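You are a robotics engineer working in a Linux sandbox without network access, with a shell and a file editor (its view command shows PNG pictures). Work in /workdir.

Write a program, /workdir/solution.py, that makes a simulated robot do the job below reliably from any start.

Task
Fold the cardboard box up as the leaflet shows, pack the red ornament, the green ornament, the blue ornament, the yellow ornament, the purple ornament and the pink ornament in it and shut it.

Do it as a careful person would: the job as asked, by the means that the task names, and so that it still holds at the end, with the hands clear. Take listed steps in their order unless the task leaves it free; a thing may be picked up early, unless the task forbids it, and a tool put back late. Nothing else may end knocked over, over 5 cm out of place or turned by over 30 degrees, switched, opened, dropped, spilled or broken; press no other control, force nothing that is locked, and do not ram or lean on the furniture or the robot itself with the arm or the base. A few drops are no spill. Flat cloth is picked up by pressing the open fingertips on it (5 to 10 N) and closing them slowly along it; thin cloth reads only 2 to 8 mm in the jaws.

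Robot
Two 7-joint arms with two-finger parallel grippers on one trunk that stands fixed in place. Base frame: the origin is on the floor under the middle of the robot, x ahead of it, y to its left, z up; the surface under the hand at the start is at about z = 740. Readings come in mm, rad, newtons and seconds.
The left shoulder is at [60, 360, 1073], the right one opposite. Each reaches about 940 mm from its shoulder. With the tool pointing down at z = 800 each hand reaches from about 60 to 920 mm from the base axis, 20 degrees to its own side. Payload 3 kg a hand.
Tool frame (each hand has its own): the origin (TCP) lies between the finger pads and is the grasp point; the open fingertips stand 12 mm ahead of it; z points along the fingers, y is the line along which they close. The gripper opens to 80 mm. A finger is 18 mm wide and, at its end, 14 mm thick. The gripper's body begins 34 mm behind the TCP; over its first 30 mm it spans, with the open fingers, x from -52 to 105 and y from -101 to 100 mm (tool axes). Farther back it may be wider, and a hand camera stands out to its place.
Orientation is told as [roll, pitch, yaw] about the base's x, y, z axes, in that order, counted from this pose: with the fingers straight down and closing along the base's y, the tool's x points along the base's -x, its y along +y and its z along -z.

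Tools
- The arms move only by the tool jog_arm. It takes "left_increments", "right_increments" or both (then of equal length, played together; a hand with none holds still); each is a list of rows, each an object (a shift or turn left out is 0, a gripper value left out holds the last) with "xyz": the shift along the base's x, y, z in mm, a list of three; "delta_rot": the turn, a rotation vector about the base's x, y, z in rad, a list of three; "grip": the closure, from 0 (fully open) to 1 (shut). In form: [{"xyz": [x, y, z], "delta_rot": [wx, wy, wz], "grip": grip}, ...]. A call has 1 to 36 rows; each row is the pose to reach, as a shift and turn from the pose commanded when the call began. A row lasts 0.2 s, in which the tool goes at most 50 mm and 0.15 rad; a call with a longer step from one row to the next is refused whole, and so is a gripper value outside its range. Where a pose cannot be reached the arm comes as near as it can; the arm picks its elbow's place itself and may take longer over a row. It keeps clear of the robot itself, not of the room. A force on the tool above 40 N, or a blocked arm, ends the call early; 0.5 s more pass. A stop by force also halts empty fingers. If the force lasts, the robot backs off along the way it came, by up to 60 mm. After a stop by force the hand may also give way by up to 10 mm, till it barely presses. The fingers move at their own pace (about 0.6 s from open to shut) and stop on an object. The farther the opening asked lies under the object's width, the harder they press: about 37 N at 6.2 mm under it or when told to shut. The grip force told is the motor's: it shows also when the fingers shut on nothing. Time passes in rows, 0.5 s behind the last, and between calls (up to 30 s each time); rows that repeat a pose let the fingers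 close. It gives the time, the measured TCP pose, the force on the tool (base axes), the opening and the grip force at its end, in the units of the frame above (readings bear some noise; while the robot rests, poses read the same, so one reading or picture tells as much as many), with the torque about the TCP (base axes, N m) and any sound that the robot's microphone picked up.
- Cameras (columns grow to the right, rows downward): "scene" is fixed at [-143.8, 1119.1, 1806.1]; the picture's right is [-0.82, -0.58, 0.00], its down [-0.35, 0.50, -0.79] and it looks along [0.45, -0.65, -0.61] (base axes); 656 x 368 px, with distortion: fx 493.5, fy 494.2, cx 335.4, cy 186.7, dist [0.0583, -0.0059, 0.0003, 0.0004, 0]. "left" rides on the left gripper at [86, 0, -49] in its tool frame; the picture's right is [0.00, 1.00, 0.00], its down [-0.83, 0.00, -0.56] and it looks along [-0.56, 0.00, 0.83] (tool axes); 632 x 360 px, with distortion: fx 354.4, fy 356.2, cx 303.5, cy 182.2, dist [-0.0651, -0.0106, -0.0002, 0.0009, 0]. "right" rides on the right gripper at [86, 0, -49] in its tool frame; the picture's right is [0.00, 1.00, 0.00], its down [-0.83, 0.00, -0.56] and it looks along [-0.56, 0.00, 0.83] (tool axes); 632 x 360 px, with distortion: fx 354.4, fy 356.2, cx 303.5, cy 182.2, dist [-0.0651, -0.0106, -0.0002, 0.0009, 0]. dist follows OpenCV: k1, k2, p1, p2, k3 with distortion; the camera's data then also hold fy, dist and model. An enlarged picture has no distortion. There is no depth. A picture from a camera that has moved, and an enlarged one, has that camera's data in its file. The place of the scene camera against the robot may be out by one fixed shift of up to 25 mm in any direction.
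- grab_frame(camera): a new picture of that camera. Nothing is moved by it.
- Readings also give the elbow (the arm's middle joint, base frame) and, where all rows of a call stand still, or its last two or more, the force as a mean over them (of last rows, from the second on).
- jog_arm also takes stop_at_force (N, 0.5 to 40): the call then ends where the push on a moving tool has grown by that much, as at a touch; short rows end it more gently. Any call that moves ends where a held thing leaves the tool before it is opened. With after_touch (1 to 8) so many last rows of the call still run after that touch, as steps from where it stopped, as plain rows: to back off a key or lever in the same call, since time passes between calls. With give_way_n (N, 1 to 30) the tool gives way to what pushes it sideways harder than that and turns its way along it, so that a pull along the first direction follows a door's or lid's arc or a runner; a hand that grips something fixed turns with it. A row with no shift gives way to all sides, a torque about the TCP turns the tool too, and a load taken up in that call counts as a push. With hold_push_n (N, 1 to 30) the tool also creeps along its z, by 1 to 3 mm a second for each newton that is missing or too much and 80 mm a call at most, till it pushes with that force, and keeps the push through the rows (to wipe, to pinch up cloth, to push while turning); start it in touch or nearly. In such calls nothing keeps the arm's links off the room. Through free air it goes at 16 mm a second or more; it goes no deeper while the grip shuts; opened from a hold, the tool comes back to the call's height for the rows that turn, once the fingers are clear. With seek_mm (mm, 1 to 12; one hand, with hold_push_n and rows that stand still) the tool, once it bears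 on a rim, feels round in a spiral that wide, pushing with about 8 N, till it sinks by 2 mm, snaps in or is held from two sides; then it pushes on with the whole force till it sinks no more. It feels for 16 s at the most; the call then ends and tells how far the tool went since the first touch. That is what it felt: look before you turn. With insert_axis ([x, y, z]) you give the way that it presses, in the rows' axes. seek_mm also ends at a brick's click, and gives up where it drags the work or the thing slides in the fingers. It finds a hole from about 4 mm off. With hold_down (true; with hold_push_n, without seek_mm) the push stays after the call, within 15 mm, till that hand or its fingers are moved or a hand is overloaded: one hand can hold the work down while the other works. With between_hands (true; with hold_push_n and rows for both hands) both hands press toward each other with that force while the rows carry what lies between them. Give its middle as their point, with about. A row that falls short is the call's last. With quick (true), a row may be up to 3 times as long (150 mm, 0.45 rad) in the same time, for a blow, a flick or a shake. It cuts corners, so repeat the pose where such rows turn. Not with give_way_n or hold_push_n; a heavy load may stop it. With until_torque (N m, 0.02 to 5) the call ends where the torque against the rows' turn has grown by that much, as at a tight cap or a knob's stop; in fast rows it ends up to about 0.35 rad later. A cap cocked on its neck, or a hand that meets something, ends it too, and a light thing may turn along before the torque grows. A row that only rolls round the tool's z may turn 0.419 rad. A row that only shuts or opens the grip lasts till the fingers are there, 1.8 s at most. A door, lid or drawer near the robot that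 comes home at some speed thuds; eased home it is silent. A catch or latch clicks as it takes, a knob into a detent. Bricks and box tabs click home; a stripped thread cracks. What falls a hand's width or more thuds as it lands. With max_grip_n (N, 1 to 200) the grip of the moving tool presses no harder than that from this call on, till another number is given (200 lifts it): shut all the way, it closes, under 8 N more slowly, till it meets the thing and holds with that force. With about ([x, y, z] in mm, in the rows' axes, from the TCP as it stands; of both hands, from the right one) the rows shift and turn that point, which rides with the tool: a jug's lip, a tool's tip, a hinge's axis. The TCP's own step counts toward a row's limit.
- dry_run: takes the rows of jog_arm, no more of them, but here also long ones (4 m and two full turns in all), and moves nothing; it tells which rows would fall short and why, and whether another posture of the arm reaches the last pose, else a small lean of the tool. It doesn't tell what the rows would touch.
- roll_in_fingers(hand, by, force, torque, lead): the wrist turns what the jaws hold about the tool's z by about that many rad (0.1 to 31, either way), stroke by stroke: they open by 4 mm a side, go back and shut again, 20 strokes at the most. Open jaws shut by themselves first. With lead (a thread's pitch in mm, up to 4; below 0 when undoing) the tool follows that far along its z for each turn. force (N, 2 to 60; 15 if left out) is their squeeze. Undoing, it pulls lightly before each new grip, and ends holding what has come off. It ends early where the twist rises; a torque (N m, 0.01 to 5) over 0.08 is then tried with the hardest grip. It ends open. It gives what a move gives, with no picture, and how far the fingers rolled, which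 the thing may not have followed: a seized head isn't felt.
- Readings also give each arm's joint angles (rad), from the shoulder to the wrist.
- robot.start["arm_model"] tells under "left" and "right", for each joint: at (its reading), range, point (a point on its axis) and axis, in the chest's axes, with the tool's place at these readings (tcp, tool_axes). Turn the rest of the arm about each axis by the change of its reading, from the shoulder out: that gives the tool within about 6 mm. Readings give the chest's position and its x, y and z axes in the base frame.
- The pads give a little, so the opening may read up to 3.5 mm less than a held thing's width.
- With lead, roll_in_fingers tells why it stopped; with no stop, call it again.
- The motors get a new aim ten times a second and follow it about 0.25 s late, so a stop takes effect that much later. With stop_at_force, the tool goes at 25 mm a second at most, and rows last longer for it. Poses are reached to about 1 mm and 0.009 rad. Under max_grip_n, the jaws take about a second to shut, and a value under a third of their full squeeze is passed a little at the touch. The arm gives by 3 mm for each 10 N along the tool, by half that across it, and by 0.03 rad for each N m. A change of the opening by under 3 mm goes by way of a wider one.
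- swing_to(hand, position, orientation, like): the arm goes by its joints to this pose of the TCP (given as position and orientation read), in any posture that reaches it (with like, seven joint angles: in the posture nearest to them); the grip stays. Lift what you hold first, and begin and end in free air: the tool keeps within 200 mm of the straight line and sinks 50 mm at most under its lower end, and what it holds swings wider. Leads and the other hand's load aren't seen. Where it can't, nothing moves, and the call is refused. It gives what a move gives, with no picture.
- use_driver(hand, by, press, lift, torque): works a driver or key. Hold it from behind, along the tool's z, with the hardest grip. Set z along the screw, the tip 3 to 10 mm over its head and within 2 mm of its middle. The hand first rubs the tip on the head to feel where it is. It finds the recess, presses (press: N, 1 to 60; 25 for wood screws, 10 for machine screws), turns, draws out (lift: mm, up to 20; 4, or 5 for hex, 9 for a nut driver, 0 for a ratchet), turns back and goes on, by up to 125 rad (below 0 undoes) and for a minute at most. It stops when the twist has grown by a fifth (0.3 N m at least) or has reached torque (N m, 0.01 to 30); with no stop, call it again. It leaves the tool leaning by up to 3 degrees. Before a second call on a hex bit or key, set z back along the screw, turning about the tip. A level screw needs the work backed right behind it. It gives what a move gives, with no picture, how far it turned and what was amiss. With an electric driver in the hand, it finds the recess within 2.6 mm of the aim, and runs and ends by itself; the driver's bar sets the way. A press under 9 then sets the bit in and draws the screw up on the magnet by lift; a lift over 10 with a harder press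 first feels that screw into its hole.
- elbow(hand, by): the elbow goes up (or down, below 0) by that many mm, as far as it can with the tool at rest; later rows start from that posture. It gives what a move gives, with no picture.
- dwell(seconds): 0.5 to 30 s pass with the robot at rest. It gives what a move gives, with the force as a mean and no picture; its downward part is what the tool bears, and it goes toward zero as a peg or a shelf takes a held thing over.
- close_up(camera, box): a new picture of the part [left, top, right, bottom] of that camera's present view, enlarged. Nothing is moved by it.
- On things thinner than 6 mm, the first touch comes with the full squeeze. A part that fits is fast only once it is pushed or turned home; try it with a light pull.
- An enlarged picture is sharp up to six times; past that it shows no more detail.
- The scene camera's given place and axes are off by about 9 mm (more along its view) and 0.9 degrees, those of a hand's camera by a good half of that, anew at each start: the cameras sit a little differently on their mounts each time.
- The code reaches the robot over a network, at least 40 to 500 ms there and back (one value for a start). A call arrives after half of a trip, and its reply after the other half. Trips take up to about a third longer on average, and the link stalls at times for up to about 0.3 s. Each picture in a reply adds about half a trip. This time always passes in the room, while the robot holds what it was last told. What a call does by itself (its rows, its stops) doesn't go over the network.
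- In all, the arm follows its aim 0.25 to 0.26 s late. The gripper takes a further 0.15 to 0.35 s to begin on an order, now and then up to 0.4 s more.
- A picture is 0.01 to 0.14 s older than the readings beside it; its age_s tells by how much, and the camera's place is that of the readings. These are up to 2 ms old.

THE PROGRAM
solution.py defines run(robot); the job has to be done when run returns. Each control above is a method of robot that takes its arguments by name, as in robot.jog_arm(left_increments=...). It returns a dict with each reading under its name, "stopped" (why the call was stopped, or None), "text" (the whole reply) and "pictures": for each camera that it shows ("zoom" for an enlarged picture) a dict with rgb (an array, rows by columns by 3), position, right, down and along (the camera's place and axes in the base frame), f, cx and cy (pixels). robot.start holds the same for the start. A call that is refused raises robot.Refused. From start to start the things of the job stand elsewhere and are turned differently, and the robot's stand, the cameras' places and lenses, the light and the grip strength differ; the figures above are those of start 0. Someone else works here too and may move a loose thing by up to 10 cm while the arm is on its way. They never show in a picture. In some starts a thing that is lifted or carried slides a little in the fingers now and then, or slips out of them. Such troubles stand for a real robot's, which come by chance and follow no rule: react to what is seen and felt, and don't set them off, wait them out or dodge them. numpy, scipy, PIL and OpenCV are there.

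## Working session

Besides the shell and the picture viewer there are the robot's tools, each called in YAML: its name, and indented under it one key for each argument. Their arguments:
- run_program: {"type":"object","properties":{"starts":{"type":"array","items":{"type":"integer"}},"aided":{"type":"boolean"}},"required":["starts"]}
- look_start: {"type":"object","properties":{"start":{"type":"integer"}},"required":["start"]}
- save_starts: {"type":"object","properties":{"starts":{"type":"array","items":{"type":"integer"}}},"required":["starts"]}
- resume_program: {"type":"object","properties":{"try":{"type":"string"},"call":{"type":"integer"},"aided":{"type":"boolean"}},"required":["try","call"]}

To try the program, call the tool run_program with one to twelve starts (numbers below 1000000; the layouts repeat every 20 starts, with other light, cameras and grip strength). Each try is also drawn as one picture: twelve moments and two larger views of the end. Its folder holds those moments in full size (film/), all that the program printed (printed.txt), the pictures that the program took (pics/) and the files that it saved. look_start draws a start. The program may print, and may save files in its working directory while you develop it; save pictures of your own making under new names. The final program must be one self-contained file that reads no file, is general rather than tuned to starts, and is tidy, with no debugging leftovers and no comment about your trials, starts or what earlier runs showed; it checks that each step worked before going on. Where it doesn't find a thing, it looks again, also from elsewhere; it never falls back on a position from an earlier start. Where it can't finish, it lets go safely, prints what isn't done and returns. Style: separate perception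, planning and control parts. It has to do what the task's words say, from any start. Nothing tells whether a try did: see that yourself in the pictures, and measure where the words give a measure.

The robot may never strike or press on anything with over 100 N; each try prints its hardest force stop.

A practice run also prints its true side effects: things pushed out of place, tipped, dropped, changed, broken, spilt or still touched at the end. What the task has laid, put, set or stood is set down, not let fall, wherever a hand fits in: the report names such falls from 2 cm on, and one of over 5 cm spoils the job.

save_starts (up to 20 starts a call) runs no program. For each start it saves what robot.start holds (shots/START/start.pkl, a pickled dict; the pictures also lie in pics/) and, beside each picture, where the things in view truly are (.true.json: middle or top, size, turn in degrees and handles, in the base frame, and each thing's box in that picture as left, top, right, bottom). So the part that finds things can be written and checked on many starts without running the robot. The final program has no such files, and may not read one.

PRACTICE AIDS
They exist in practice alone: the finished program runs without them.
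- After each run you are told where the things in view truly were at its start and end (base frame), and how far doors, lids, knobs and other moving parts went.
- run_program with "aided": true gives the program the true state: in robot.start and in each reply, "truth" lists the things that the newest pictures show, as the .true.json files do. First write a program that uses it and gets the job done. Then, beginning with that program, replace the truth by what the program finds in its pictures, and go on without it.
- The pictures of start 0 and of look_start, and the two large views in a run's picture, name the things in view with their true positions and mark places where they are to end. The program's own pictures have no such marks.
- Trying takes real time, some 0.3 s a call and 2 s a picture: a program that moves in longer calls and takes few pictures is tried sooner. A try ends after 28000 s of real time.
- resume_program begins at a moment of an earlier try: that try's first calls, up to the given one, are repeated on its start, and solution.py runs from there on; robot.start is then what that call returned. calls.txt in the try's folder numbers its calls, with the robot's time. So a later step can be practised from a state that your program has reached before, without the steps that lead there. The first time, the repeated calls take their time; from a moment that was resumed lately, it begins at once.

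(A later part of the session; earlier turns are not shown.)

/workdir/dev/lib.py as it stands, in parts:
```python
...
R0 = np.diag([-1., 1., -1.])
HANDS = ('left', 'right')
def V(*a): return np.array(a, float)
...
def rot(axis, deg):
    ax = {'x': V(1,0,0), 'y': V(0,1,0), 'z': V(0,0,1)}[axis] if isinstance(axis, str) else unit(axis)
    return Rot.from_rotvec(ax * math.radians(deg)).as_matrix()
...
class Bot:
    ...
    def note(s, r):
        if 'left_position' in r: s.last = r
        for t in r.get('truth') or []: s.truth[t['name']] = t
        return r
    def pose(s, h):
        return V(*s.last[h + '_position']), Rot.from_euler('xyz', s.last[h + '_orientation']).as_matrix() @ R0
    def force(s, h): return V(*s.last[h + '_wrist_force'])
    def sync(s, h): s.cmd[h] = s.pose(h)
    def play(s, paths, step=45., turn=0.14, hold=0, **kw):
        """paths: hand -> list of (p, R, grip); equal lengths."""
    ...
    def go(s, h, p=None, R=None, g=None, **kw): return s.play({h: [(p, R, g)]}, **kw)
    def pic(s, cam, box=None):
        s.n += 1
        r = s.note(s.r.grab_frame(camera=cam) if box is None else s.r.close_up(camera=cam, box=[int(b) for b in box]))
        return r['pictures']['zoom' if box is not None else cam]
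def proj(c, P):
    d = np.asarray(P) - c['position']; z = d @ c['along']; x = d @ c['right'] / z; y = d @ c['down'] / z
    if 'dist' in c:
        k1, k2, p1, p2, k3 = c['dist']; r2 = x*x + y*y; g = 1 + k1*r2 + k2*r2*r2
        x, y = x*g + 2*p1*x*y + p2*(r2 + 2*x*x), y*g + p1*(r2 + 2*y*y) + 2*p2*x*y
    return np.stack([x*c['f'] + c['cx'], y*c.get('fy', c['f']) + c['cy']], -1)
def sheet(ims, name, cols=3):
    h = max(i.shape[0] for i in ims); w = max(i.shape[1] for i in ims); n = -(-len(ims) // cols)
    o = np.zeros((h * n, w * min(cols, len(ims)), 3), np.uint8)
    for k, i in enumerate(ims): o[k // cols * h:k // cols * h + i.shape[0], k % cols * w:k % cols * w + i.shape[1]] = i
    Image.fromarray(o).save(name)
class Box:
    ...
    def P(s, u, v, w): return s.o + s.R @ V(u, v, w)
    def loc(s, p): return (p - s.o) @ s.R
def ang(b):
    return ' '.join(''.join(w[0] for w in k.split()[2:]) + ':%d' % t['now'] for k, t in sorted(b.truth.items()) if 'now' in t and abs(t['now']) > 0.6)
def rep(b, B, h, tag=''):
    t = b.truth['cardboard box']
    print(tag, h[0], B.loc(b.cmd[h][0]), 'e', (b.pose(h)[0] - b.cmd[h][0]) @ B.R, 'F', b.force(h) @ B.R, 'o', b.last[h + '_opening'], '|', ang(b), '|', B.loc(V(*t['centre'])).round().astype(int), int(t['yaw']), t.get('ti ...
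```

run_program:
  starts: [0]
  aided: true

```text
start 0: the program ran to its end; ended at 93 s after 29 calls; force stops 0; side effects: ornament box is still touched; picture: runs/009_start0/film.png
truly, at the start (base frame, mm): cardboard box middle [513.0, 139.0, 741.0], turned -89.0 degrees; red ornament middle [434.0, -52.0, 754.0], turned -90.0 degrees; cardboard box inside top [515.0, 139.0, 743.0], turned -89.0 degrees; green ornament middle [434.0, -128.0, 754.0], turned -73.0 degrees; blue ornament middle [510.0, -52.0, 754.0], turned -56.0 degrees; yellow ornament middle [510.0, -128.0, 754.0], turned -39.0 degrees; purple ornament middle [586.0, -52.0, 754.0], turned -22.0 degrees; pink ornament middle [586.0, -128.0, 754.0], turned -5.0 degrees; cardboard box left side middle [512.0, 245.0, 741.0], turned to 0.0 degrees (shut 90.0, open 0.0); cardboard box left front ear middle [422.0, 244.0, 741.0], turned to 0.0 degrees (shut 90.0, open 0.0); cardboard box left back ear middle [600.0, 246.0, 741.0], turned to 0.0 degrees (shut 90.0, open 0.0); blue t-shirt middle [477.0, -310.0, 766.0]; cardboard box front wall middle [424.0, 138.0, 741.0], turned to -0.0 degrees (shut 90.0, open 0.0); cardboard box back wall middle [602.0, 140.0, 741.0], turned to -0.0 degrees (shut 90.0, open 0.0); cardboard box wall top middle [402.0, 138.0, 741.0], turned to -0.0 degrees (shut 90.0, open 0.0); folded red t-shirt middle [713.0, -272.0, 770.0], turned -89.0 degrees
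truly, at the end (base frame, mm): cardboard box middle [514.0, 140.0, 741.0], turned -89.0 degrees; red ornament middle [434.0, -52.0, 754.0], turned -90.0 degrees; cardboard box inside top [516.0, 140.0, 743.0], turned -89.0 degrees; green ornament middle [434.0, -128.0, 754.0], turned -73.0 degrees; yellow ornament middle [510.0, -128.0, 754.0], turned -39.0 degrees; cardboard box left side middle [513.0, 246.0, 742.0], turned to 1.4 degrees (shut 90.0, open 0.0); cardboard box back wall middle [603.0, 141.0, 741.0], turned to 0.2 degrees (shut 90.0, open 0.0); cardboard box left front ear middle [423.0, 244.0, 742.0], turned to -0.0 degrees (shut 90.0, open 0.0); cardboard box right side middle [516.0, 34.0, 742.0], turned to 0.2 degrees (shut 90.0, open 0.0); cardboard box left back ear middle [601.0, 247.0, 742.0], turned to 0.1 degrees (shut 90.0, open 0.0); cardboard box front wall middle [426.0, 139.0, 742.0], turned to -0.0 degrees (shut 90.0, open 0.0); cardboard box lid middle [687.0, 142.0, 742.0], turned to -0.1 degrees (shut 90.0, open 0.0); cardboard box right front ear middle [426.0, 33.0, 742.0], turned to -0.0 degrees (shut 90.0, open 0.0); green t-shirt middle [501.0, 434.0, 766.0]; cream tray middle [510.0, 435.0, 760.0], turned -90.0 degrees; cardboard box wall top middle [403.0, 138.0, 742.0], turned to -0.0 degrees (shut 90.0, open 0.0)
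truly, parts that move: cardboard box left side turns from 90 (shut) to 0 (open) degrees: 0 at the start, 0 to 1.4 on the way, 1.4 at the end; cardboard box left front ear turns from 90 (shut) to 0 (open) degrees: 0 at the start, 0 to 0 on the way, -0 at the end; cardboard box left back ear turns from 90 (shut) to 0 (open) degrees: 0 at the start, 0 to 0.1 on the way, 0.1 at the end; cardboard box front wall turns from 90 (shut) to 0 (open) degrees: -0 at the start, -0 to -0 on the way, -0 at the end; cardboard box back wall turns from 90 (shut) to 0 (open) degrees: -0 at the start, -0 to 0.2 on the way, 0.2 at the end; cardboard box wall top turns from 90 (shut) to 0 (open) degrees: -0 at the start, -0 to -0 on the way, -0 at the end; cardboard box right side turns from 90 (shut) to 0 (open) degrees: 0 at the start, 0 to 0.2 on the way, 0.2 at the end; cardboard box right back ear turns from 90 (shut) to 0 (open) degrees: 0 at the start, 0 to 0.2 on the way, 0.2 at the end
  # 3 stopped in row 6 (right hand): touch
 r [ 36.5 -35.2  18. ] e [ 0.1  0.1 -0.5] F [-5.3 -3.1 25. ] o 0.0 |  | [1 0 1] -89 
  # 5 stopped in row 11 (left hand): touch
 l [-30.  144.   32.5] e [ -0.1 -15.3   0.1] F [-1.  -0.6 -0.2] o 0.0 | ls:1 | [1 0 1] -89 
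 l [-30.1 128.7  32.6] e [0. 0. 0.] F [-1.  -0.6 -0.2] o 0.0 | ls:1 | [1 0 1] -89 
 l [-30.  120.   32.5] e [ 1.   0.  -0.2] F [-0.4 -0.1  0.6] o 0.0 | ls:1 | [1 0 1] -89 
 l [-30.  112.   32.5] e [1.  0.6 0. ] F [-0.6 -0.2  1.2] o 0.0 | ls:1 | [1 0 1] -89 
 l [-30.  105.   32.5] e [ 0.4  0.6 -0.1] F [ 0.2 -1.1  0.5] o 0.0 | ls:1 | [1 0 1] -89 
 l [-30.  100.   32.5] e [ 1.2  0.5 -0.3] F [0.3 1.2 0.2] o 0.0 | ls:1 | [1 0 1] -89 
 l [-30.  150.   32.5] e [ 1.  -0.9 -0.1] F [-0.1  0.  -0.4] o 0.0 | ls:1 | [1 0 1] -89 
 l [-30.  150.   32.5] e [ 1.  -0.9 -0.1] F [-0.1  0.  -0.4] o 0.0 | ls:1 | [1 0 1] -89 
 l [-30.   92.   32.5] e [ 0.5 -0.5 -0.1] F [-0.1  0.3 -0.4] o 0.0 | ls:1 | [1 0 1] -89 
 l [-30.  150.   32.5] e [-0.1 -0.8 -0.6] F [ 0.7 -0.6  0.2] o 0.0 | ls:1 | [1 0 1] -89 
 l [-30.   85.   32.5] e [-0.5  0.5 -0.3] F [0.4 0.4 0.7] o 0.0 | ls:1 | [1 0 1] -89 
 l [-30.  150.   32.5] e [ 0.1 -0.4  0.6] F [-0.1  0.9 -0.4] o 0.0 | ls:1 | [1 0 1] -89 
 l [-30.   78.   32.5] e [ 0.6 -1.5 -0.1] F [-0.  -1.3  0.7] o 0.0 | ls:1 | [1 0 1] -89 
 l [-30.  150.   32.5] e [ 0.1 -0.6  0.1] F [0.1 0.7 0.1] o 0.0 | ls:1 | [1 1 1] -89 
 l [-30.   70.   32.5] e [ 0.3 -0.2 -0.4] F [-0.5 -0.2 -0.5] o 0.0 | ls:1 | [1 1 1] -89 
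 l [-30.  150.   32.5] e [ 0.8 -0.6 -0.3] F [ 0.7 -0.1  0.6] o 0.0 | ls:1 | [1 1 1] -89 
 l [-30.  150.   32.5] e [ 0.8 -0.6 -0.3] F [ 0.7 -0.1  0.6] o 0.0 | ls:1 | [1 1 1] -89
```

```bash
cd /workdir; cat > dev/e3.py <<'EOF'
def run(robot):
    b=Bot(robot); B=Box(b); ims=[]
    U=-30; b.grip['left']=1; b.cmd['left']=(b.cmd['left'][0],B.R@R0)
    z=B.loc(b.pose('left')[0])[2]; rep(b,B,'left')
    b.go('left',B.P(U,140,z),hold=2); rep(b,B,'left')
    b.go('left',B.P(U,134,z),hold=2,step=2); rep(b,B,'left')
    for h in (2,4,6,8,11,14,17,20):
        b.go('left',B.P(U,134-38+math.sqrt(38**2-h*h),z+h),step=2,hold=2); rep(b,B,'left',h)
    for vv in (112,100):
        b.go('left',B.P(U,vv,z+20),step=3,hold=3); rep(b,B,'left')
    ims.append(b.pic('left')['rgb']);ims.append(b.pic('right')['rgb'])
    b.go('left',B.P(U,150,z+20),step=10,hold=3); rep(b,B,'left')
    if b.truth['cardboard box left side']['now']<20: return
    robot.dwell(seconds=10);b.pic('right'); rep(b,B,'left')
    for vv in (92,85,78,70):
        b.go('left',B.P(U,vv,z+20),step=6,hold=3); rep(b,B,'left')
        b.go('left',B.P(U,150,z+20),step=10,hold=3); rep(b,B,'left')
    ims.append(b.pic('left')['rgb']);ims.append(b.pic('right')['rgb'])
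    robot.dwell(seconds=30);b.pic('right'); rep(b,B,'left')
    sheet(ims,'s.png',2)
EOF
./mk dev/e3.py
```

```text
(no output)
```

resume_program:
  try: "009_start0"
  call: 7
  aided: true

```text
start 0: the program ran to its end; ended at 33 s after 15 calls; force stops 0; side effects: ornament box is still touched; picture: runs/010_start0/film.png
truly, at the start (base frame, mm): cardboard box middle [513.0, 139.0, 741.0], turned -89.0 degrees; red ornament middle [434.0, -52.0, 754.0], turned -90.0 degrees; cardboard box inside top [515.0, 139.0, 743.0], turned -89.0 degrees; green ornament middle [434.0, -128.0, 754.0], turned -73.0 degrees; blue ornament middle [510.0, -52.0, 754.0], turned -56.0 degrees; yellow ornament middle [510.0, -128.0, 754.0], turned -39.0 degrees; purple ornament middle [586.0, -52.0, 754.0], turned -22.0 degrees; pink ornament middle [586.0, -128.0, 754.0], turned -5.0 degrees; cardboard box left side middle [512.0, 245.0, 741.0], turned to 0.0 degrees (shut 90.0, open 0.0); cardboard box left front ear middle [422.0, 244.0, 741.0], turned to 0.0 degrees (shut 90.0, open 0.0); cardboard box left back ear middle [600.0, 246.0, 741.0], turned to 0.0 degrees (shut 90.0, open 0.0); blue t-shirt middle [477.0, -310.0, 766.0]; cardboard box front wall middle [424.0, 138.0, 741.0], turned to -0.0 degrees (shut 90.0, open 0.0); cardboard box back wall middle [602.0, 140.0, 741.0], turned to -0.0 degrees (shut 90.0, open 0.0); cardboard box wall top middle [402.0, 138.0, 741.0], turned to -0.0 degrees (shut 90.0, open 0.0); folded red t-shirt middle [713.0, -272.0, 770.0], turned -89.0 degrees
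truly, at the end (base frame, mm): cardboard box middle [516.0, 134.0, 741.0], turned -87.0 degrees; red ornament middle [434.0, -52.0, 754.0], turned -90.0 degrees; cardboard box inside top [518.0, 134.0, 743.0], turned -87.0 degrees; green ornament middle [434.0, -128.0, 754.0], turned -73.0 degrees; yellow ornament middle [510.0, -128.0, 754.0], turned -39.0 degrees; cardboard box left side middle [511.0, 240.0, 745.0], turned to 11.2 degrees (shut 90.0, open 0.0); cardboard box back wall middle [605.0, 138.0, 741.0], turned to 0.3 degrees (shut 90.0, open 0.0); cardboard box left front ear middle [421.0, 235.0, 745.0], turned to -0.0 degrees (shut 90.0, open 0.0); cardboard box front wall middle [428.0, 130.0, 742.0], turned to -0.0 degrees (shut 90.0, open 0.0); cardboard box lid middle [688.0, 142.0, 742.0], turned to -0.2 degrees (shut 90.0, open 0.0); cardboard box right front ear middle [432.0, 24.0, 742.0], turned to -0.0 degrees (shut 90.0, open 0.0); green t-shirt middle [501.0, 434.0, 766.0]; cream tray middle [510.0, 435.0, 760.0], turned -90.0 degrees; cardboard box right lid wing middle [696.0, 46.0, 742.0], turned to -0.0 degrees (shut 90.0, open 0.0); cardboard box wall top middle [405.0, 129.0, 742.0], turned to -0.0 degrees (shut 90.0, open 0.0); cardboard box inner wall middle [382.0, 128.0, 742.0], turned to -0.0 degrees (shut 90.0, open 0.0)
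truly, parts that move: cardboard box left side turns from 90 (shut) to 0 (open) degrees: 0 at the start, 0 to 30.8 on the way, 11.2 at the end; cardboard box left front ear turns from 90 (shut) to 0 (open) degrees: 0 at the start, 0 to 0 on the way, -0 at the end; cardboard box left back ear turns from 90 (shut) to 0 (open) degrees: 0 at the start, 0 to 0.1 on the way, 0.1 at the end; cardboard box front wall turns from 90 (shut) to 0 (open) degrees: -0 at the start, -0 to -0 on the way, -0 at the end; cardboard box back wall turns from 90 (shut) to 0 (open) degrees: -0 at the start, -0 to 0.3 on the way, 0.3 at the end; cardboard box wall top turns from 90 (shut) to 0 (open) degrees: -0 at the start, -0 to -0 on the way, -0 at the end; cardboard box right side turns from 90 (shut) to 0 (open) degrees: 0 at the start, 0 to 0.2 on the way, 0.2 at the end; cardboard box right back ear turns from 90 (shut) to 0 (open) degrees: 0 at the start, 0 to 0.2 on the way, 0.2 at the end
 l [-33.3 143.9  12.6] e [0. 0. 0.] F [-0.9 -0.9 -0.7] o 0.3 |  | [0 0 1] -89 
 l [-30.  140.   12.6] e [ 1.2 -0.4 -0.1] F [-0.2 -0.4 -0.2] o 0.3 |  | [0 0 1] -89 
 l [-30.  134.   12.6] e [ 1.3  3.8 -0.1] F [-1.5 11.5  1.3] o 0.3 |  | [0 0 1] -89 
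2 l [-30.  133.9  14.6] e [ 0.7  3.5 -1.2] F [ 0.6  9.5 -0.3] o 0.3 | ls:1 | [ 0 -1  1] -89 
4 l [-30.  133.8  16.6] e [ 0.7  3.4 -1.7] F [-0.9 10.  -1.2] o 0.3 | ls:4 | [ 0 -1  1] -89 
6 l [-30.  133.5  18.6] e [ 0.8  3.1 -2.1] F [-0.2 10.  -1.5] o 0.3 | ls:6 | [ 0 -1  1] -89 
8 l [-30.  133.1  20.6] e [ 0.6  3.2 -1.6] F [-0.3  9.2 -1.9] o 0.3 | ls:9 | [ 0 -1  1] -89 
11 l [-30.  132.4  23.6] e [ 0.1  3.4 -2.1] F [-0.4  9.1 -2.7] o 0.3 | ls:13 | [ 0 -1  1] -89 
14 l [-30.  131.3  26.6] e [ 0.1  3.  -1.3] F [-1.5 10.2 -2.2] o 0.3 | ls:19 | [ 0 -1  1] -89 
17 l [-30.  130.   29.6] e [ 0.2  2.8 -0.4] F [-0.8  9.4 -0.2] o 0.3 | ls:25 | [ 0 -1  1] -89 
20 l [-30.  128.3  32.6] e [ 0.1  2.5 -0.1] F [-0.8  9.8 -0.3] o 0.3 | ls:30 | [ 0 -2  1] -89 
 l [-30.  112.   32.6] e [ 1.1 -0.5 -0.3] F [-0.2 -0.4  0.7] o 0.3 | ls:11 | [ 2 -6  1] -87 
 l [-30.  100.   32.6] e [ 0.8 -0.6 -0.3] F [-0.4  0.  -0.7] o 0.3 | ls:11 | [ 2 -5  1] -87 
 l [-30.  150.   32.6] e [ 1.4 -0.5  0.2] F [0.4 0.7 0.5] o 0.3 | ls:11 | [ 2 -5  1] -87
```

```bash
cd /workdir; cat >> dev/lib.py <<'EOF'
def rep2(b,B,tag=''):
    t = b.truth['cardboard box']
    s=' '.join(f"{h[0]}{B.loc(b.pose(h)[0])} F{b.force(h) @ B.R}" for h in HANDS)
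    print(tag, s, '|', ang(b), '|', B.loc(V(*t['centre'])).round().astype(int), int(t['yaw']), t.get('tilt') or '')
sin=lambda d: math.sin(math.radians(d)); cos=lambda d: math.cos(math.radians(d))
EOF
cat > dev/e4.py <<'EOF'
def run(robot):
    b=Bot(robot); B=Box(b); ims=[]
    RR=B.R@rot('z',90)@R0; RL=B.R@rot('z',-90)@R0
    b.go('left',B.P(0,0,300),B.R@rot('y',30)@R0); b.pic('left')
    def both(pts,**kw):
        return b.play({'left':[(B.P(0,v,z),RL,.4) for v,z in pts],'right':[(B.P(0,-v,z),RR,.4) for v,z in pts]},**kw)
    b.go('left',B.P(0,138,200))
    both([(138,200),(138,25)]); both([(138,12.2)],step=4,hold=2); rep2(b,B)
    both([(127,12.2)],step=2,hold=2); rep2(b,B)
    for a in (5,10,20,30,40,50):
        both([(127-38*(1-cos(a)),12.2+38*sin(a)*.9)],step=2,hold=2); rep2(b,B,a)
    for v in (106,96,90,84):
        both([(v,38)],step=3,hold=2); rep2(b,B,a)
    b.pic('scene')
    both([(130,38)],step=8,hold=2); rep2(b,B,a)
    both([(130,200)]); b.go('right',B.P(0,-300,250));b.go('left',B.P(-60,0,250),B.R@rot('y',10)@R0); b.pic('left'); rep2(b,B)
    robot.dwell(seconds=30); b.pic('left'); rep2(b,B)
EOF
./mk dev/e4.py
```

```text
(no output)
```

run_program:
  starts: [0]
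  aided: true

```text
start 0: the program ran to its end; ended at 67 s after 24 calls; force stops 0; side effects: none; picture: runs/011_start0/film.png
truly, at the start (base frame, mm): cardboard box middle [513.0, 139.0, 741.0], turned -89.0 degrees; red ornament middle [434.0, -52.0, 754.0], turned -90.0 degrees; cardboard box inside top [515.0, 139.0, 743.0], turned -89.0 degrees; green ornament middle [434.0, -128.0, 754.0], turned -73.0 degrees; blue ornament middle [510.0, -52.0, 754.0], turned -56.0 degrees; yellow ornament middle [510.0, -128.0, 754.0], turned -39.0 degrees; purple ornament middle [586.0, -52.0, 754.0], turned -22.0 degrees; pink ornament middle [586.0, -128.0, 754.0], turned -5.0 degrees; cardboard box left side middle [512.0, 245.0, 741.0], turned to 0.0 degrees (shut 90.0, open 0.0); cardboard box left front ear middle [422.0, 244.0, 741.0], turned to 0.0 degrees (shut 90.0, open 0.0); cardboard box left back ear middle [600.0, 246.0, 741.0], turned to 0.0 degrees (shut 90.0, open 0.0); blue t-shirt middle [477.0, -310.0, 766.0]; cardboard box front wall middle [424.0, 138.0, 741.0], turned to -0.0 degrees (shut 90.0, open 0.0); cardboard box back wall middle [602.0, 140.0, 741.0], turned to -0.0 degrees (shut 90.0, open 0.0); cardboard box wall top middle [402.0, 138.0, 741.0], turned to -0.0 degrees (shut 90.0, open 0.0); folded red t-shirt middle [713.0, -272.0, 770.0], turned -89.0 degrees
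truly, at the end (base frame, mm): cardboard box middle [514.0, 139.0, 742.0], turned -89.0 degrees; red ornament middle [434.0, -52.0, 754.0], turned -90.0 degrees; cardboard box inside top [516.0, 139.0, 743.0], turned -89.0 degrees; green ornament middle [434.0, -128.0, 754.0], turned -73.0 degrees; blue ornament middle [510.0, -52.0, 754.0], turned -56.0 degrees; yellow ornament middle [510.0, -128.0, 754.0], turned -39.0 degrees; purple ornament middle [586.0, -52.0, 754.0], turned -22.0 degrees; pink ornament middle [586.0, -128.0, 754.0], turned -5.0 degrees; cardboard box front wall middle [425.0, 137.0, 742.0], turned to 0.0 degrees (shut 90.0, open 0.0); cardboard box wall top middle [402.0, 137.0, 742.0], turned to -0.0 degrees (shut 90.0, open 0.0); drying board middle [510.0, -90.0, 743.0], turned -90.0 degrees; cardboard box right front ear middle [425.0, 37.0, 755.0], turned to 0.1 degrees (shut 90.0, open 0.0); cardboard box left front ear middle [423.0, 238.0, 755.0], turned to 0.0 degrees (shut 90.0, open 0.0); cardboard box inner wall middle [380.0, 137.0, 742.0], turned to -0.0 degrees (shut 90.0, open 0.0); cardboard box right side middle [515.0, 39.0, 756.0], turned to 45.9 degrees (shut 90.0, open 0.0); cardboard box left side middle [512.0, 239.0, 755.0], turned to 43.8 degrees (shut 90.0, open 0.0)
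truly, parts that move: cardboard box left side turns from 90 (shut) to 0 (open) degrees: 0 at the start, 0 to 112.3 on the way, 43.8 at the end; cardboard box left front ear turns from 90 (shut) to 0 (open) degrees: 0 at the start, 0 to 0 on the way, 0 at the end; cardboard box left back ear turns from 90 (shut) to 0 (open) degrees: 0 at the start, 0 to 0 on the way, 0 at the end; cardboard box front wall turns from 90 (shut) to 0 (open) degrees: -0 at the start, -0 to -0 on the way, 0 at the end; cardboard box back wall turns from 90 (shut) to 0 (open) degrees: -0 at the start, -0.2 to 0.3 on the way, -0 at the end; cardboard box wall top turns from 90 (shut) to 0 (open) degrees: -0 at the start, -0 to -0 on the way, -0 at the end; cardboard box right side turns from 90 (shut) to 0 (open) degrees: 0 at the start, -0.1 to 117.6 on the way, 45.9 at the end; cardboard box right back ear turns from 90 (shut) to 0 (open) degrees: 0 at the start, 0 to 0.1 on the way, 0.1 at the end
 l[  0.7 138.4  12.6] F[ 0.7  0.3 -0.5] r[  -0.1 -137.3   13. ] F[-0.8 -0.6 -0.4] |  | [0 0 1] -89 
 l[  0.4 134.   12.5] F[-0.4 18.5  1.4] r[   1.3 -134.    12.7] F[ -0.5 -16.3   4.9] |  | [1 0 2] -89 
5 l[  0.6 134.2  15. ] F[-0.1 16.8 -0.5] r[   1.8 -134.    12.8] F[ -0.1 -15.6   0. ] |  | [1 0 3] -89 1
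10 l[  0.  133.7  17.7] F[-0.2 16.3  0.1] r[   1.  -134.    15.7] F[  0.7 -18.3  -0.7] |  | [0 0 6] -89 1
20 l[ -0.6 133.2  22.6] F[-1.  21.9 -0.4] r[   0.9 -134.4   20.8] F[ -0.  -23.   -0.9] |  | [ 0 -1 11] -89 
30 l[ -0.3 132.8  28.2] F[ 0.2 26.   0.2] r[   1.5 -134.4   25.6] F[  1.2 -26.8  -0.6] | ls:2 rs:8 | [ 0 -1 12] -89 2
40 l[ -0.1 125.8  36.5] F[-2.  18.6  8.3] r[   1.5 -126.7   37.2] F[ -2.1 -21.2  11.4] | ls:37 rs:38 | [ 1 -1  1] -89 
50 l[  0.1 119.5  43.4] F[-2.9 14.8 11.9] r[   1.4 -119.    44.7] F[ -4.9 -18.3  16.6] | ls:51 rs:54 | [ 1 -1  1] -89 
50 l[  0.  111.7  48.2] F[-6.7 16.3 23.1] r[   1.6 -108.3   50.2] F[ -2.3 -12.1  26.8] | ls:64 rs:72 | [ 1 -1  1] -89 
50 l[ 0.3 98.7 51.8] F[-8.1  7.1 32.8] r[  1.7 -94.   51.9] F[-4.  -1.6 25.5] | ls:85 rs:94 | [ 1 -1  1] -89 
50 l[ 0.1 89.3 51.3] F[-8.5  0.3 32.1] r[  1.9 -86.2  50.8] F[-1.7  1.9 23.1] | ls:99 rs:105 | [ 1 -1  1] -89 
50 l[ 0.5 80.7 49.4] F[-8.7 -5.9 27.6] r[  1.6 -78.7  48.1] F[-1.7  5.9 18. ] | ls:112 rs:117 | [ 1 -1  1] -89 
50 l[  0.5 130.5  38.4] F[-0.3  0.9  0. ] r[   0.6 -129.5   38.5] F[ 0.4 -0.2  0.5] | ls:43 rs:45 | [1 0 2] -89 
 l[-61.   -0.8 250.5] F[0.  0.5 1.2] r[   3.2 -300.   249.1] F[-0.5  0.3 -1.2] | ls:43 rs:45 | [1 0 2] -89 
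 l[-61.   -0.8 250.5] F[0.  0.5 1.2] r[   3.2 -300.   249.1] F[-0.5  0.3 -1.2] | ls:43 rs:45 | [1 0 2] -89
```

```bash
cd /workdir
cat >> dev/lib.py <<'EOF'
def yawR(B,deg): return B.R@rot('z',deg)@R0
OUT={'left':-90,'right':90}; SG={'left':1,'right':-1}; OTHER={'left':'right','right':'left'}
def peek(b,B,ims,half=95):
    c=b.r.start['pictures'].get('scene') if not hasattr(b,'sc') else b.sc
    if c is None: c=b.pic('scene')
    b.sc=c
    x,y=proj(c,B.P(20,0,50)); k=half*c['f']/np.linalg.norm(B.o-c['position'])*2.6
    ims.append(b.pic('scene',[max(x-k,0),max(y-k*.6,0),min(x+k,655),min(y+k*.6,367)])['rgb'])
def hold(b,B,h,u,v,R,g,N=28,z=15):
    b.go(h,B.P(u,v,z+8),R,g)
    b.go(h,B.P(u,v,z-4),stop_at_force=4,step=3)
    b.go(h,hold=4,hold_push_n=N,hold_down=True,insert_axis=[0,0,-1])
def unhold(b,h,up=50):
    b.go(h,b.cmd[h][0]+V(0,0,up+12)); b.sync(h)
EOF
cat > dev/st.py <<'EOF'
def side(b,B,h):
    s=SG[h]; R=yawR(B,OUT[h])
    b.go(h,B.P(0,s*139,70),R,.4); b.go(h,B.P(0,s*139,18))
    b.go(h,B.P(0,s*139,8),stop_at_force=3,step=2); z=B.loc(b.pose(h)[0])[2]
    pts=[B.P(0,s*136,z),B.P(0,s*133,z),B.P(0,s*130,z),B.P(0,s*130,z)]
    pts+=[B.P(0,s*(86.5+9+34.5*cos(a)),z+(34.5 if a>25 else 38.5)*sin(a)) for a in range(5,81,5)]
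    b.play({h:[(p,) for p in pts]},hold=1); rep2(b,B,'arc')
    b.play({h:[(B.P(0,s*104,58),),(B.P(0,s*125,60),),(B.P(0,s*125,42),)]},step=10,hold=1); rep2(b,B,'rel')
    b.play({h:[(B.P(0,s*100,42),),(B.P(0,s*83,42),)]},step=4,hold=2); rep2(b,B,'over')
    b.play({h:[(B.P(0,s*94,45),),(B.P(0,s*110,50),)]},step=5,hold=1); rep2(b,B,'rel')
def ear(b,B,h,e,top=112):
    s=SG[h]; R=yawR(B,OUT[h])
    def at(a,z=23,r=31):
        d=V(e*cos(a),-s*sin(a)); n=V(e*sin(a),s*cos(a))
        p=V(e*66,s*86.5)+r*d+n*(1.4+14*abs(n[0])+9*abs(n[1])); return B.P(p[0],p[1],z)
    b.play({h:[(at(-15,60),R,1),(at(-15),)]},hold=1)
    b.play({h:[(at(a),) for a in np.linspace(-5,top,14)]},hold=2); rep2(b,B,'ear')
    b.play({h:[(at(a),) for a in (100,88,76)]+[(at(76,70),)]}); rep2(b,B,'rel')
EOF
cat > dev/e5.py <<'EOF'
def run(robot):
    b=Bot(robot); B=Box(b); ims=[]
    b.go('left',B.P(0,0,300),B.R@rot('y',30)@R0); b.pic('left')
    b.play({'left':[(B.P(0,139,150),yawR(B,-90),.4)],'right':[(B.P(0,-100,150),yawR(B,90),0)]})
    hold(b,B,'right',0,-40,yawR(B,90),0)
    side(b,B,'left')
    unhold(b,'right'); b.go('right',B.P(0,-139,80)); b.go('left',B.P(0,110,80),g=0); b.go('left',B.P(0,40,80))
    hold(b,B,'left',0,40,yawR(B,-90),0)
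    side(b,B,'right'); ear(b,B,'right',-1)
    unhold(b,'left'); b.go('left',B.P(0,110,80)); b.go('right',B.P(0,-40,80),g=0)
    hold(b,B,'right',0,-40,yawR(B,90),0)
    ear(b,B,'left',-1)
    unhold(b,'right')
    b.play({'left':[(B.P(-100,200,200),yawR(B,0),1)],'right':[(B.P(0,-200,200),)]})
    peek(b,B,ims); rep2(b,B); sheet(ims,'s.png',2)
EOF
./mk dev/st.py dev/e5.py
```

```text
(no output)
```

run_program:
  starts: [0]
  aided: true

```text
start 0: the program ran to its end; ended at 75 s after 42 calls; force stops 1, the hardest at 40 N; side effects: none; picture: runs/012_start0/film.png
truly, at the start (base frame, mm): cardboard box middle [513.0, 139.0, 741.0], turned -89.0 degrees; red ornament middle [434.0, -52.0, 754.0], turned -90.0 degrees; cardboard box inside top [515.0, 139.0, 743.0], turned -89.0 degrees; green ornament middle [434.0, -128.0, 754.0], turned -73.0 degrees; blue ornament middle [510.0, -52.0, 754.0], turned -56.0 degrees; yellow ornament middle [510.0, -128.0, 754.0], turned -39.0 degrees; purple ornament middle [586.0, -52.0, 754.0], turned -22.0 degrees; pink ornament middle [586.0, -128.0, 754.0], turned -5.0 degrees; cardboard box left side middle [512.0, 245.0, 741.0], turned to 0.0 degrees (shut 90.0, open 0.0); cardboard box left front ear middle [422.0, 244.0, 741.0], turned to 0.0 degrees (shut 90.0, open 0.0); cardboard box left back ear middle [600.0, 246.0, 741.0], turned to 0.0 degrees (shut 90.0, open 0.0); blue t-shirt middle [477.0, -310.0, 766.0]; cardboard box front wall middle [424.0, 138.0, 741.0], turned to -0.0 degrees (shut 90.0, open 0.0); cardboard box back wall middle [602.0, 140.0, 741.0], turned to -0.0 degrees (shut 90.0, open 0.0); cardboard box wall top middle [402.0, 138.0, 741.0], turned to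 -0.0 degrees (shut 90.0, open 0.0); folded red t-shirt middle [713.0, -272.0, 770.0], turned -89.0 degrees
truly, at the end (base frame, mm): cardboard box middle [516.0, 140.0, 742.0], turned -89.0 degrees; red ornament middle [434.0, -52.0, 754.0], turned -90.0 degrees; cardboard box inside top [518.0, 140.0, 743.0], turned -89.0 degrees; green ornament middle [434.0, -128.0, 754.0], turned -73.0 degrees; blue ornament middle [510.0, -52.0, 754.0], turned -56.0 degrees; yellow ornament middle [510.0, -128.0, 754.0], turned -39.0 degrees; purple ornament middle [586.0, -52.0, 754.0], turned -22.0 degrees; pink ornament middle [586.0, -128.0, 754.0], turned -5.0 degrees; drying board middle [510.0, -90.0, 743.0], turned -90.0 degrees; cardboard box left front ear middle [425.0, 243.0, 750.0], turned to -1.5 degrees (shut 90.0, open 0.0); green t-shirt middle [501.0, 434.0, 766.0]; cardboard box right side middle [517.0, 34.0, 742.0], turned to 0.1 degrees (shut 90.0, open 0.0); cardboard box left side middle [515.0, 244.0, 751.0], turned to 28.8 degrees (shut 90.0, open 0.0); cardboard box right front ear middle [427.0, 33.0, 742.0], turned to 0.1 degrees (shut 90.0, open 0.0); cream tray middle [510.0, 435.0, 760.0], turned -90.0 degrees; cardboard box right back ear middle [605.0, 35.0, 742.0], turned to 0.1 degrees (shut 90.0, open 0.0)
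truly, parts that move: cardboard box left side turns from 90 (shut) to 0 (open) degrees: 0 at the start, 0 to 79.1 on the way, 28.8 at the end; cardboard box left front ear turns from 90 (shut) to 0 (open) degrees: 0 at the start, -1.5 to 0 on the way, -1.5 at the end; cardboard box left back ear turns from 90 (shut) to 0 (open) degrees: 0 at the start, 0 to 0.1 on the way, 0.1 at the end; cardboard box front wall turns from 90 (shut) to 0 (open) degrees: -0 at the start, -0 to -0 on the way, 0 at the end; cardboard box back wall turns from 90 (shut) to 0 (open) degrees: -0 at the start, -0 to 0.2 on the way, 0 at the end; cardboard box wall top turns from 90 (shut) to 0 (open) degrees: -0 at the start, -0 to 0.1 on the way, 0.1 at the end; cardboard box right side turns from 90 (shut) to 0 (open) degrees: 0 at the start, 0 to 0.1 on the way, 0.1 at the end; cardboard box right back ear turns from 90 (shut) to 0 (open) degrees: 0 at the start, 0 to 0.1 on the way, 0.1 at the end
  # 5 stopped in row 4 (right hand): touch
  # 9 stopped in row 5 (left hand): touch
arc l[ -0.3 103.5  51.7] F[-5.8  6.1 15.6] r[  2.4 -39.   15. ] F[-5.7 -8.2 27.9] | ls:79 | [2 1 1] -89 
rel l[ -0.  124.3  42.8] F[-0.3 -0.5 -0.1] r[  2.5 -38.9  15. ] F[-6.9 -7.5 28.5] | ls:38 | [2 1 1] -89 
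over l[-0.1 82.9 42.2] F[ 0.1 -0.3 -0.3] r[  2.7 -38.8  15. ] F[-5.5 -6.7 28.8] | ls:38 | [2 1 1] -89 
rel l[ -0.2 109.5  49.8] F[-0.2  0.  -0.5] r[  2.8 -38.6  15. ] F[-4.8 -6.3 28.3] | ls:38 | [2 2 1] -89 
  # 19 stopped in row 4 (left hand): touch
  # 23 stopped in row 5 (right hand): touch
arc l[ 1.5 40.1 14.8] F[-4.4  2.8 26.6] r[   0.2 -101.1   45.9] F[-0.6  0.1  0. ] | ls:38 | [2 1 1] -89 
rel l[ 1.5 40.1 14.8] F[-6.2  3.8 30.2] r[  -0.2 -125.1   41.3] F[-1.   0.  -0.4] | ls:38 | [2 1 1] -89 
over l[ 1.7 40.  14.8] F[-5.7  3.3 29.2] r[  0.3 -83.1  41.4] F[ 0.2  0.3 -0.5] | ls:38 | [2 0 1] -89 
rel l[ 1.8 39.9 14.8] F[-4.9  4.6 28.9] r[  -0.5 -109.7   49.6] F[0.  0.2 0.2] | ls:38 | [2 0 1] -89 
  # 29 right hand out of reach, approached as far as the arm can: row 6 (row 6: the arm would meet the other arm; short by 5.0 mm and 0.0 rad)
ear l[ 1.9 39.8 14.8] F[-6.8  3.9 29.9] r[-100.8  -85.7   21.9] F[-2.3  0.5  0.3] | ls:38 | [2 0 1] -89 
rel l[ 2.  39.8 14.8] F[-5.8  4.2 30.9] r[-119.2  -94.1   67.8] F[ 0.3 -0.5 -0.1] | ls:38 | [2 0 1] -89 
  # 35 stopped in row 4 (right hand): touch
  # 37 stopped in row 5 (right hand): the force on the tool passed its limit at 40 N (the readings are from after the stop); the commanded pose is now the measured one
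ear l[-71.2  51.9  23.3] F[-1.1 -1.   0.4] r[-27.5 -73.6  16. ] F[ 0.2  0.8 -0.3] | lfe:-1 ls:28 | [3 1 2] -89 
rel l[-90.7  61.4  70.2] F[ 0.4 -0.1  0.1] r[-27.4 -73.5  15.9] F[ 0.1 -0.5  0.4] | lfe:-1 ls:28 | [3 1 2] -89 
 l[-100.5  200.5  200. ] F[-0.2 -0.4  0. ] r[  -0.7 -198.7  201.1] F[ 0.4  0.4 -0.6] | lfe:-1 ls:28 | [3 1 2] -89
```

```bash
cd /workdir; head -12 runs/012_start0/calls.txt | tr '\n' ';'; cat > dev/e6.py <<'EOF'
def run(robot):
    b=Bot(robot); B=Box(b); ims=[]; B.o=V(515,140,740); h='left'
    b.cmd[h]=(b.cmd[h][0],yawR(B,-90))
    def at(a,r=28):
        p=V(86.5,1.4)+r*V(cos(a),sin(a))+1.4*V(sin(a),-cos(a))
        if a<90: return B.P(0,86.5+9+38.5*cos(a)+1.4*sin(a),12+max(1,1.4+38.5*sin(a)-11))
        return B.P(0,p[0]+9-(0 if a<120 else min(18,(a-120)*.4)),p[1]+12)
    now=lambda: b.truth['cardboard box left side']['now']
    b.pic('left')
    b.go(h,B.P(0,135,50)); b.go(h,at(25))
    for top,wait in ((90,0),(90,10),(115,0),(115,10),(140,0),(165,0),(165,10)):
        a0=now()
        b.play({h:[(at(a),) for a in np.arange(a0-10,top+.1,7).tolist()+[top]]},hold=3); rep2(b,B,top)
        if wait:
            for k in range(2): b.go(h,hold=24)
            rep2(b,B,'wait')
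        b.play({h:[(at(a),) for a in np.arange(top,a0-12,-7)]},hold=2); rep2(b,B,'  back')
EOF
./mk dev/e6.py
```

```text
1 1.4 s jog_arm;2 1.5 s grab_frame;3 4.6 s jog_arm;4 6.0 s jog_arm;5 7.5 s jog_arm;6 9.1 s jog_arm;7 10.1 s jog_arm;8 11.1 s jog_arm;9 12.8 s jog_arm;10 17.6 s jog_arm;11 19.8 s jog_arm;12 23.2 s jog_arm;
```

resume_program:
  try: "012_start0"
  call: 11
  aided: true

```text
start 0: the program ran to its end; ended at 104 s after 23 calls; force stops 1, the hardest at 45 N; side effects: ornament box is still touched; picture: runs/013_start0/film.png
truly, at the start (base frame, mm): cardboard box middle [513.0, 139.0, 741.0], turned -89.0 degrees; red ornament middle [434.0, -52.0, 754.0], turned -90.0 degrees; cardboard box inside top [515.0, 139.0, 743.0], turned -89.0 degrees; green ornament middle [434.0, -128.0, 754.0], turned -73.0 degrees; blue ornament middle [510.0, -52.0, 754.0], turned -56.0 degrees; yellow ornament middle [510.0, -128.0, 754.0], turned -39.0 degrees; purple ornament middle [586.0, -52.0, 754.0], turned -22.0 degrees; pink ornament middle [586.0, -128.0, 754.0], turned -5.0 degrees; cardboard box left side middle [512.0, 245.0, 741.0], turned to 0.0 degrees (shut 90.0, open 0.0); cardboard box left front ear middle [422.0, 244.0, 741.0], turned to 0.0 degrees (shut 90.0, open 0.0); cardboard box left back ear middle [600.0, 246.0, 741.0], turned to 0.0 degrees (shut 90.0, open 0.0); blue t-shirt middle [477.0, -310.0, 766.0]; cardboard box front wall middle [424.0, 138.0, 741.0], turned to -0.0 degrees (shut 90.0, open 0.0); cardboard box back wall middle [602.0, 140.0, 741.0], turned to -0.0 degrees (shut 90.0, open 0.0); cardboard box wall top middle [402.0, 138.0, 741.0], turned to -0.0 degrees (shut 90.0,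 open 0.0); folded red t-shirt middle [713.0, -272.0, 770.0], turned -89.0 degrees
truly, at the end (base frame, mm): cardboard box middle [519.0, 121.0, 741.0], turned -89.0 degrees; red ornament middle [434.0, -52.0, 754.0], turned -90.0 degrees; cardboard box inside top [521.0, 121.0, 743.0], turned -89.0 degrees; green ornament middle [434.0, -128.0, 754.0], turned -73.0 degrees; cardboard box left side middle [517.0, 209.0, 761.0], turned to 86.3 degrees (shut 90.0, open 0.0); cardboard box right side middle [521.0, 15.0, 742.0], turned to 0.2 degrees (shut 90.0, open 0.0); cardboard box front wall middle [430.0, 119.0, 742.0], turned to 0.4 degrees (shut 90.0, open 0.0); cardboard box back wall middle [608.0, 122.0, 742.0], turned to 0.1 degrees (shut 90.0, open 0.0); cardboard box left front ear middle [428.0, 213.0, 760.0], turned to -13.6 degrees (shut 90.0, open 0.0); cardboard box left back ear middle [605.0, 215.0, 760.0], turned to -13.6 degrees (shut 90.0, open 0.0); cardboard box wall top middle [407.0, 119.0, 742.0], turned to -0.0 degrees (shut 90.0, open 0.0); cardboard box right back ear middle [609.0, 17.0, 742.0], turned to 0.2 degrees (shut 90.0, open 0.0); cardboard box right front ear middle [431.0, 13.0, 742.0], turned to 0.2 degrees (shut 90.0, open 0.0); cardboard box inner wall middle [385.0, 119.0, 742.0], turned to -0.0 degrees (shut 90.0, open 0.0); cardboard box lid middle [691.0, 124.0, 742.0], turned to -0.1 degrees (shut 90.0, open 0.0); green t-shirt middle [501.0, 434.0, 766.0]
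truly, parts that move: cardboard box left side turns from 90 (shut) to 0 (open) degrees: 0 at the start, 0 to 146.8 on the way, 86.3 at the end; cardboard box left front ear turns from 90 (shut) to 0 (open) degrees: 0 at the start, -30.4 to 0 on the way, -13.6 at the end; cardboard box left back ear turns from 90 (shut) to 0 (open) degrees: 0 at the start, -30.4 to 0.1 on the way, -13.6 at the end; cardboard box front wall turns from 90 (shut) to 0 (open) degrees: -0 at the start, -0 to 0.4 on the way, 0.4 at the end; cardboard box back wall turns from 90 (shut) to 0 (open) degrees: -0 at the start, -0 to 0.2 on the way, 0.1 at the end; cardboard box wall top turns from 90 (shut) to 0 (open) degrees: -0 at the start, -0 to -0 on the way, -0 at the end; cardboard box right side turns from 90 (shut) to 0 (open) degrees: 0 at the start, 0 to 0.2 on the way, 0.2 at the end; cardboard box right back ear turns from 90 (shut) to 0 (open) degrees: 0 at the start, 0 to 0.2 on the way, 0.2 at the end
90 l[-0.2 99.  41. ] F[-1.3  3.8  0.5] r[  0.7 -39.6  15. ] F[-5.2 -6.2 27.5] | ls:87 | [0 0 1] -89 
  back l[ -0.1 131.9  19.4] F[ 0.8 -0.1  0.1] r[  0.8 -39.5  15. ] F[-5.2 -6.  28.3] | ls:44 | [0 0 1] -89 
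90 l[-0.8 97.9 41.2] F[-0.7  3.5  0.2] r[  0.9 -39.4  15. ] F[-4.8 -6.  28.1] | ls:89 | [0 0 1] -89 
wait l[-0.5 97.8 41.2] F[-0.8  3.6  0.4] r[  0.9 -39.5  14.8] F[-3.7 -6.1 27.2] | ls:89 | [0 1 1] -89 
  back l[ -0.4 128.6  23. ] F[-0.9  0.1 -0.3] r[  1.  -39.4  14.8] F[-4.2 -5.9 27.4] | ls:52 | [0 1 1] -89 
115 l[ 0.2 86.9 39.2] F[0.4 5.1 0.8] r[  1.  -39.4  14.8] F[-3.6 -5.5 28.1] | ls:112 | [0 1 1] -89 
  back l[ -0.3 124.4  27.8] F[ 0.3 -0.2 -0.8] r[  1.1 -39.3  14.8] F[-3.1 -4.6 27.6] | ls:59 | [0 1 1] -89 
115 l[ 0.1 86.5 38.8] F[-0.7  3.9  0.5] r[  1.1 -39.3  14.8] F[-3.3 -4.3 27.5] | ls:114 | [0 1 1] -89 
wait l[ 0.2 86.4 38.8] F[-0.7  4.   1. ] r[  1.3 -39.3  14.8] F[-3.8 -4.6 27.3] | ls:114 | [0 1 1] -89 
  back l[  0.5 121.1  31.4] F[ 0.5  0.3 -0.1] r[  1.3 -39.2  14.8] F[-2.9 -4.  27.5] | ls:67 | [0 1 1] -89 
140 l[-0.2 74.1 32.3] F[ 0.7 15.7  3.3] r[  1.4 -39.4  14.8] F[-3.3 -6.  25.9] | lbe:-16 lfe:-16 ls:142 | [1 1 1] -89 
  back l[ -0.5 118.7  33.5] F[ 0.7 -0.9  0.8] r[  1.4 -39.4  14.8] F[-3.1 -4.6 27.9] | lbe:-4 lfe:-4 ls:76 | [1 1 1] -89 
  # 18 stopped in row 16 (left hand): the force on the tool passed its limit at 45 N (the readings are from after the stop); the commanded pose is now the measured one
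165 l[ 2.3 60.5 31.3] F[-2.2  0.1  8.3] r[  4.1 -45.3  15.4] F[-4.7 -1.8  9.7] | lbe:-29 lfe:-29 ls:144 | [  3 -13   1] -90 
  back l[ -0.7 119.1  36. ] F[0.2 0.2 0.4] r[  3.5 -44.2  15.4] F[ 0.5 -2.5  3.2] | lbe:-13 lfe:-13 ls:81 | [  3 -13   1] -89 
165 l[ 1.1 59.8 26.2] F[-0.8  8.2 14.9] r[  3.6 -44.9  15.1] F[-0.8 -3.   2.7] | lbe:-28 lfe:-28 ls:146 | [  4 -19   1] -89 
wait l[ 1.  59.3 26. ] F[ 0.4  7.6 14.7] r[  3.6 -45.4  15.1] F[ 0.2 -2.9  3.4] | lbe:-30 lfe:-30 ls:146 | [  4 -20   1] -89 
  back l[ -1.  113.8  36.9] F[ 0.2 -1.   0.2] r[  3.6 -44.2  15.4] F[ 0.2 -1.2  3.4] | lbe:-13 lfe:-13 ls:86 | [  4 -19   1] -89
```

```bash
cd /workdir; python3 - <<'EOF'
s=open('dev/e6.py').read()
s=s.replace("((90,0),(90,10),(115,0),(115,10),(140,0),(165,0),(165,10))","((128,0),(128,5),(128,15),(128,30),(128,60),(128,180))")
s=s.replace("""            for k in range(2): b.go(h,hold=24)
""","""            for k in range(max(1,wait//30)): b.note(robot.dwell(seconds=min(wait,30)))
""")
s+="""    for k in range(4): b.note(robot.dwell(seconds=30))
    rep2(b,B,'rest')
"""
open('dev/e6.py','w').write(s)
EOF
./mk dev/e6.py
```

```text
(no output)
```

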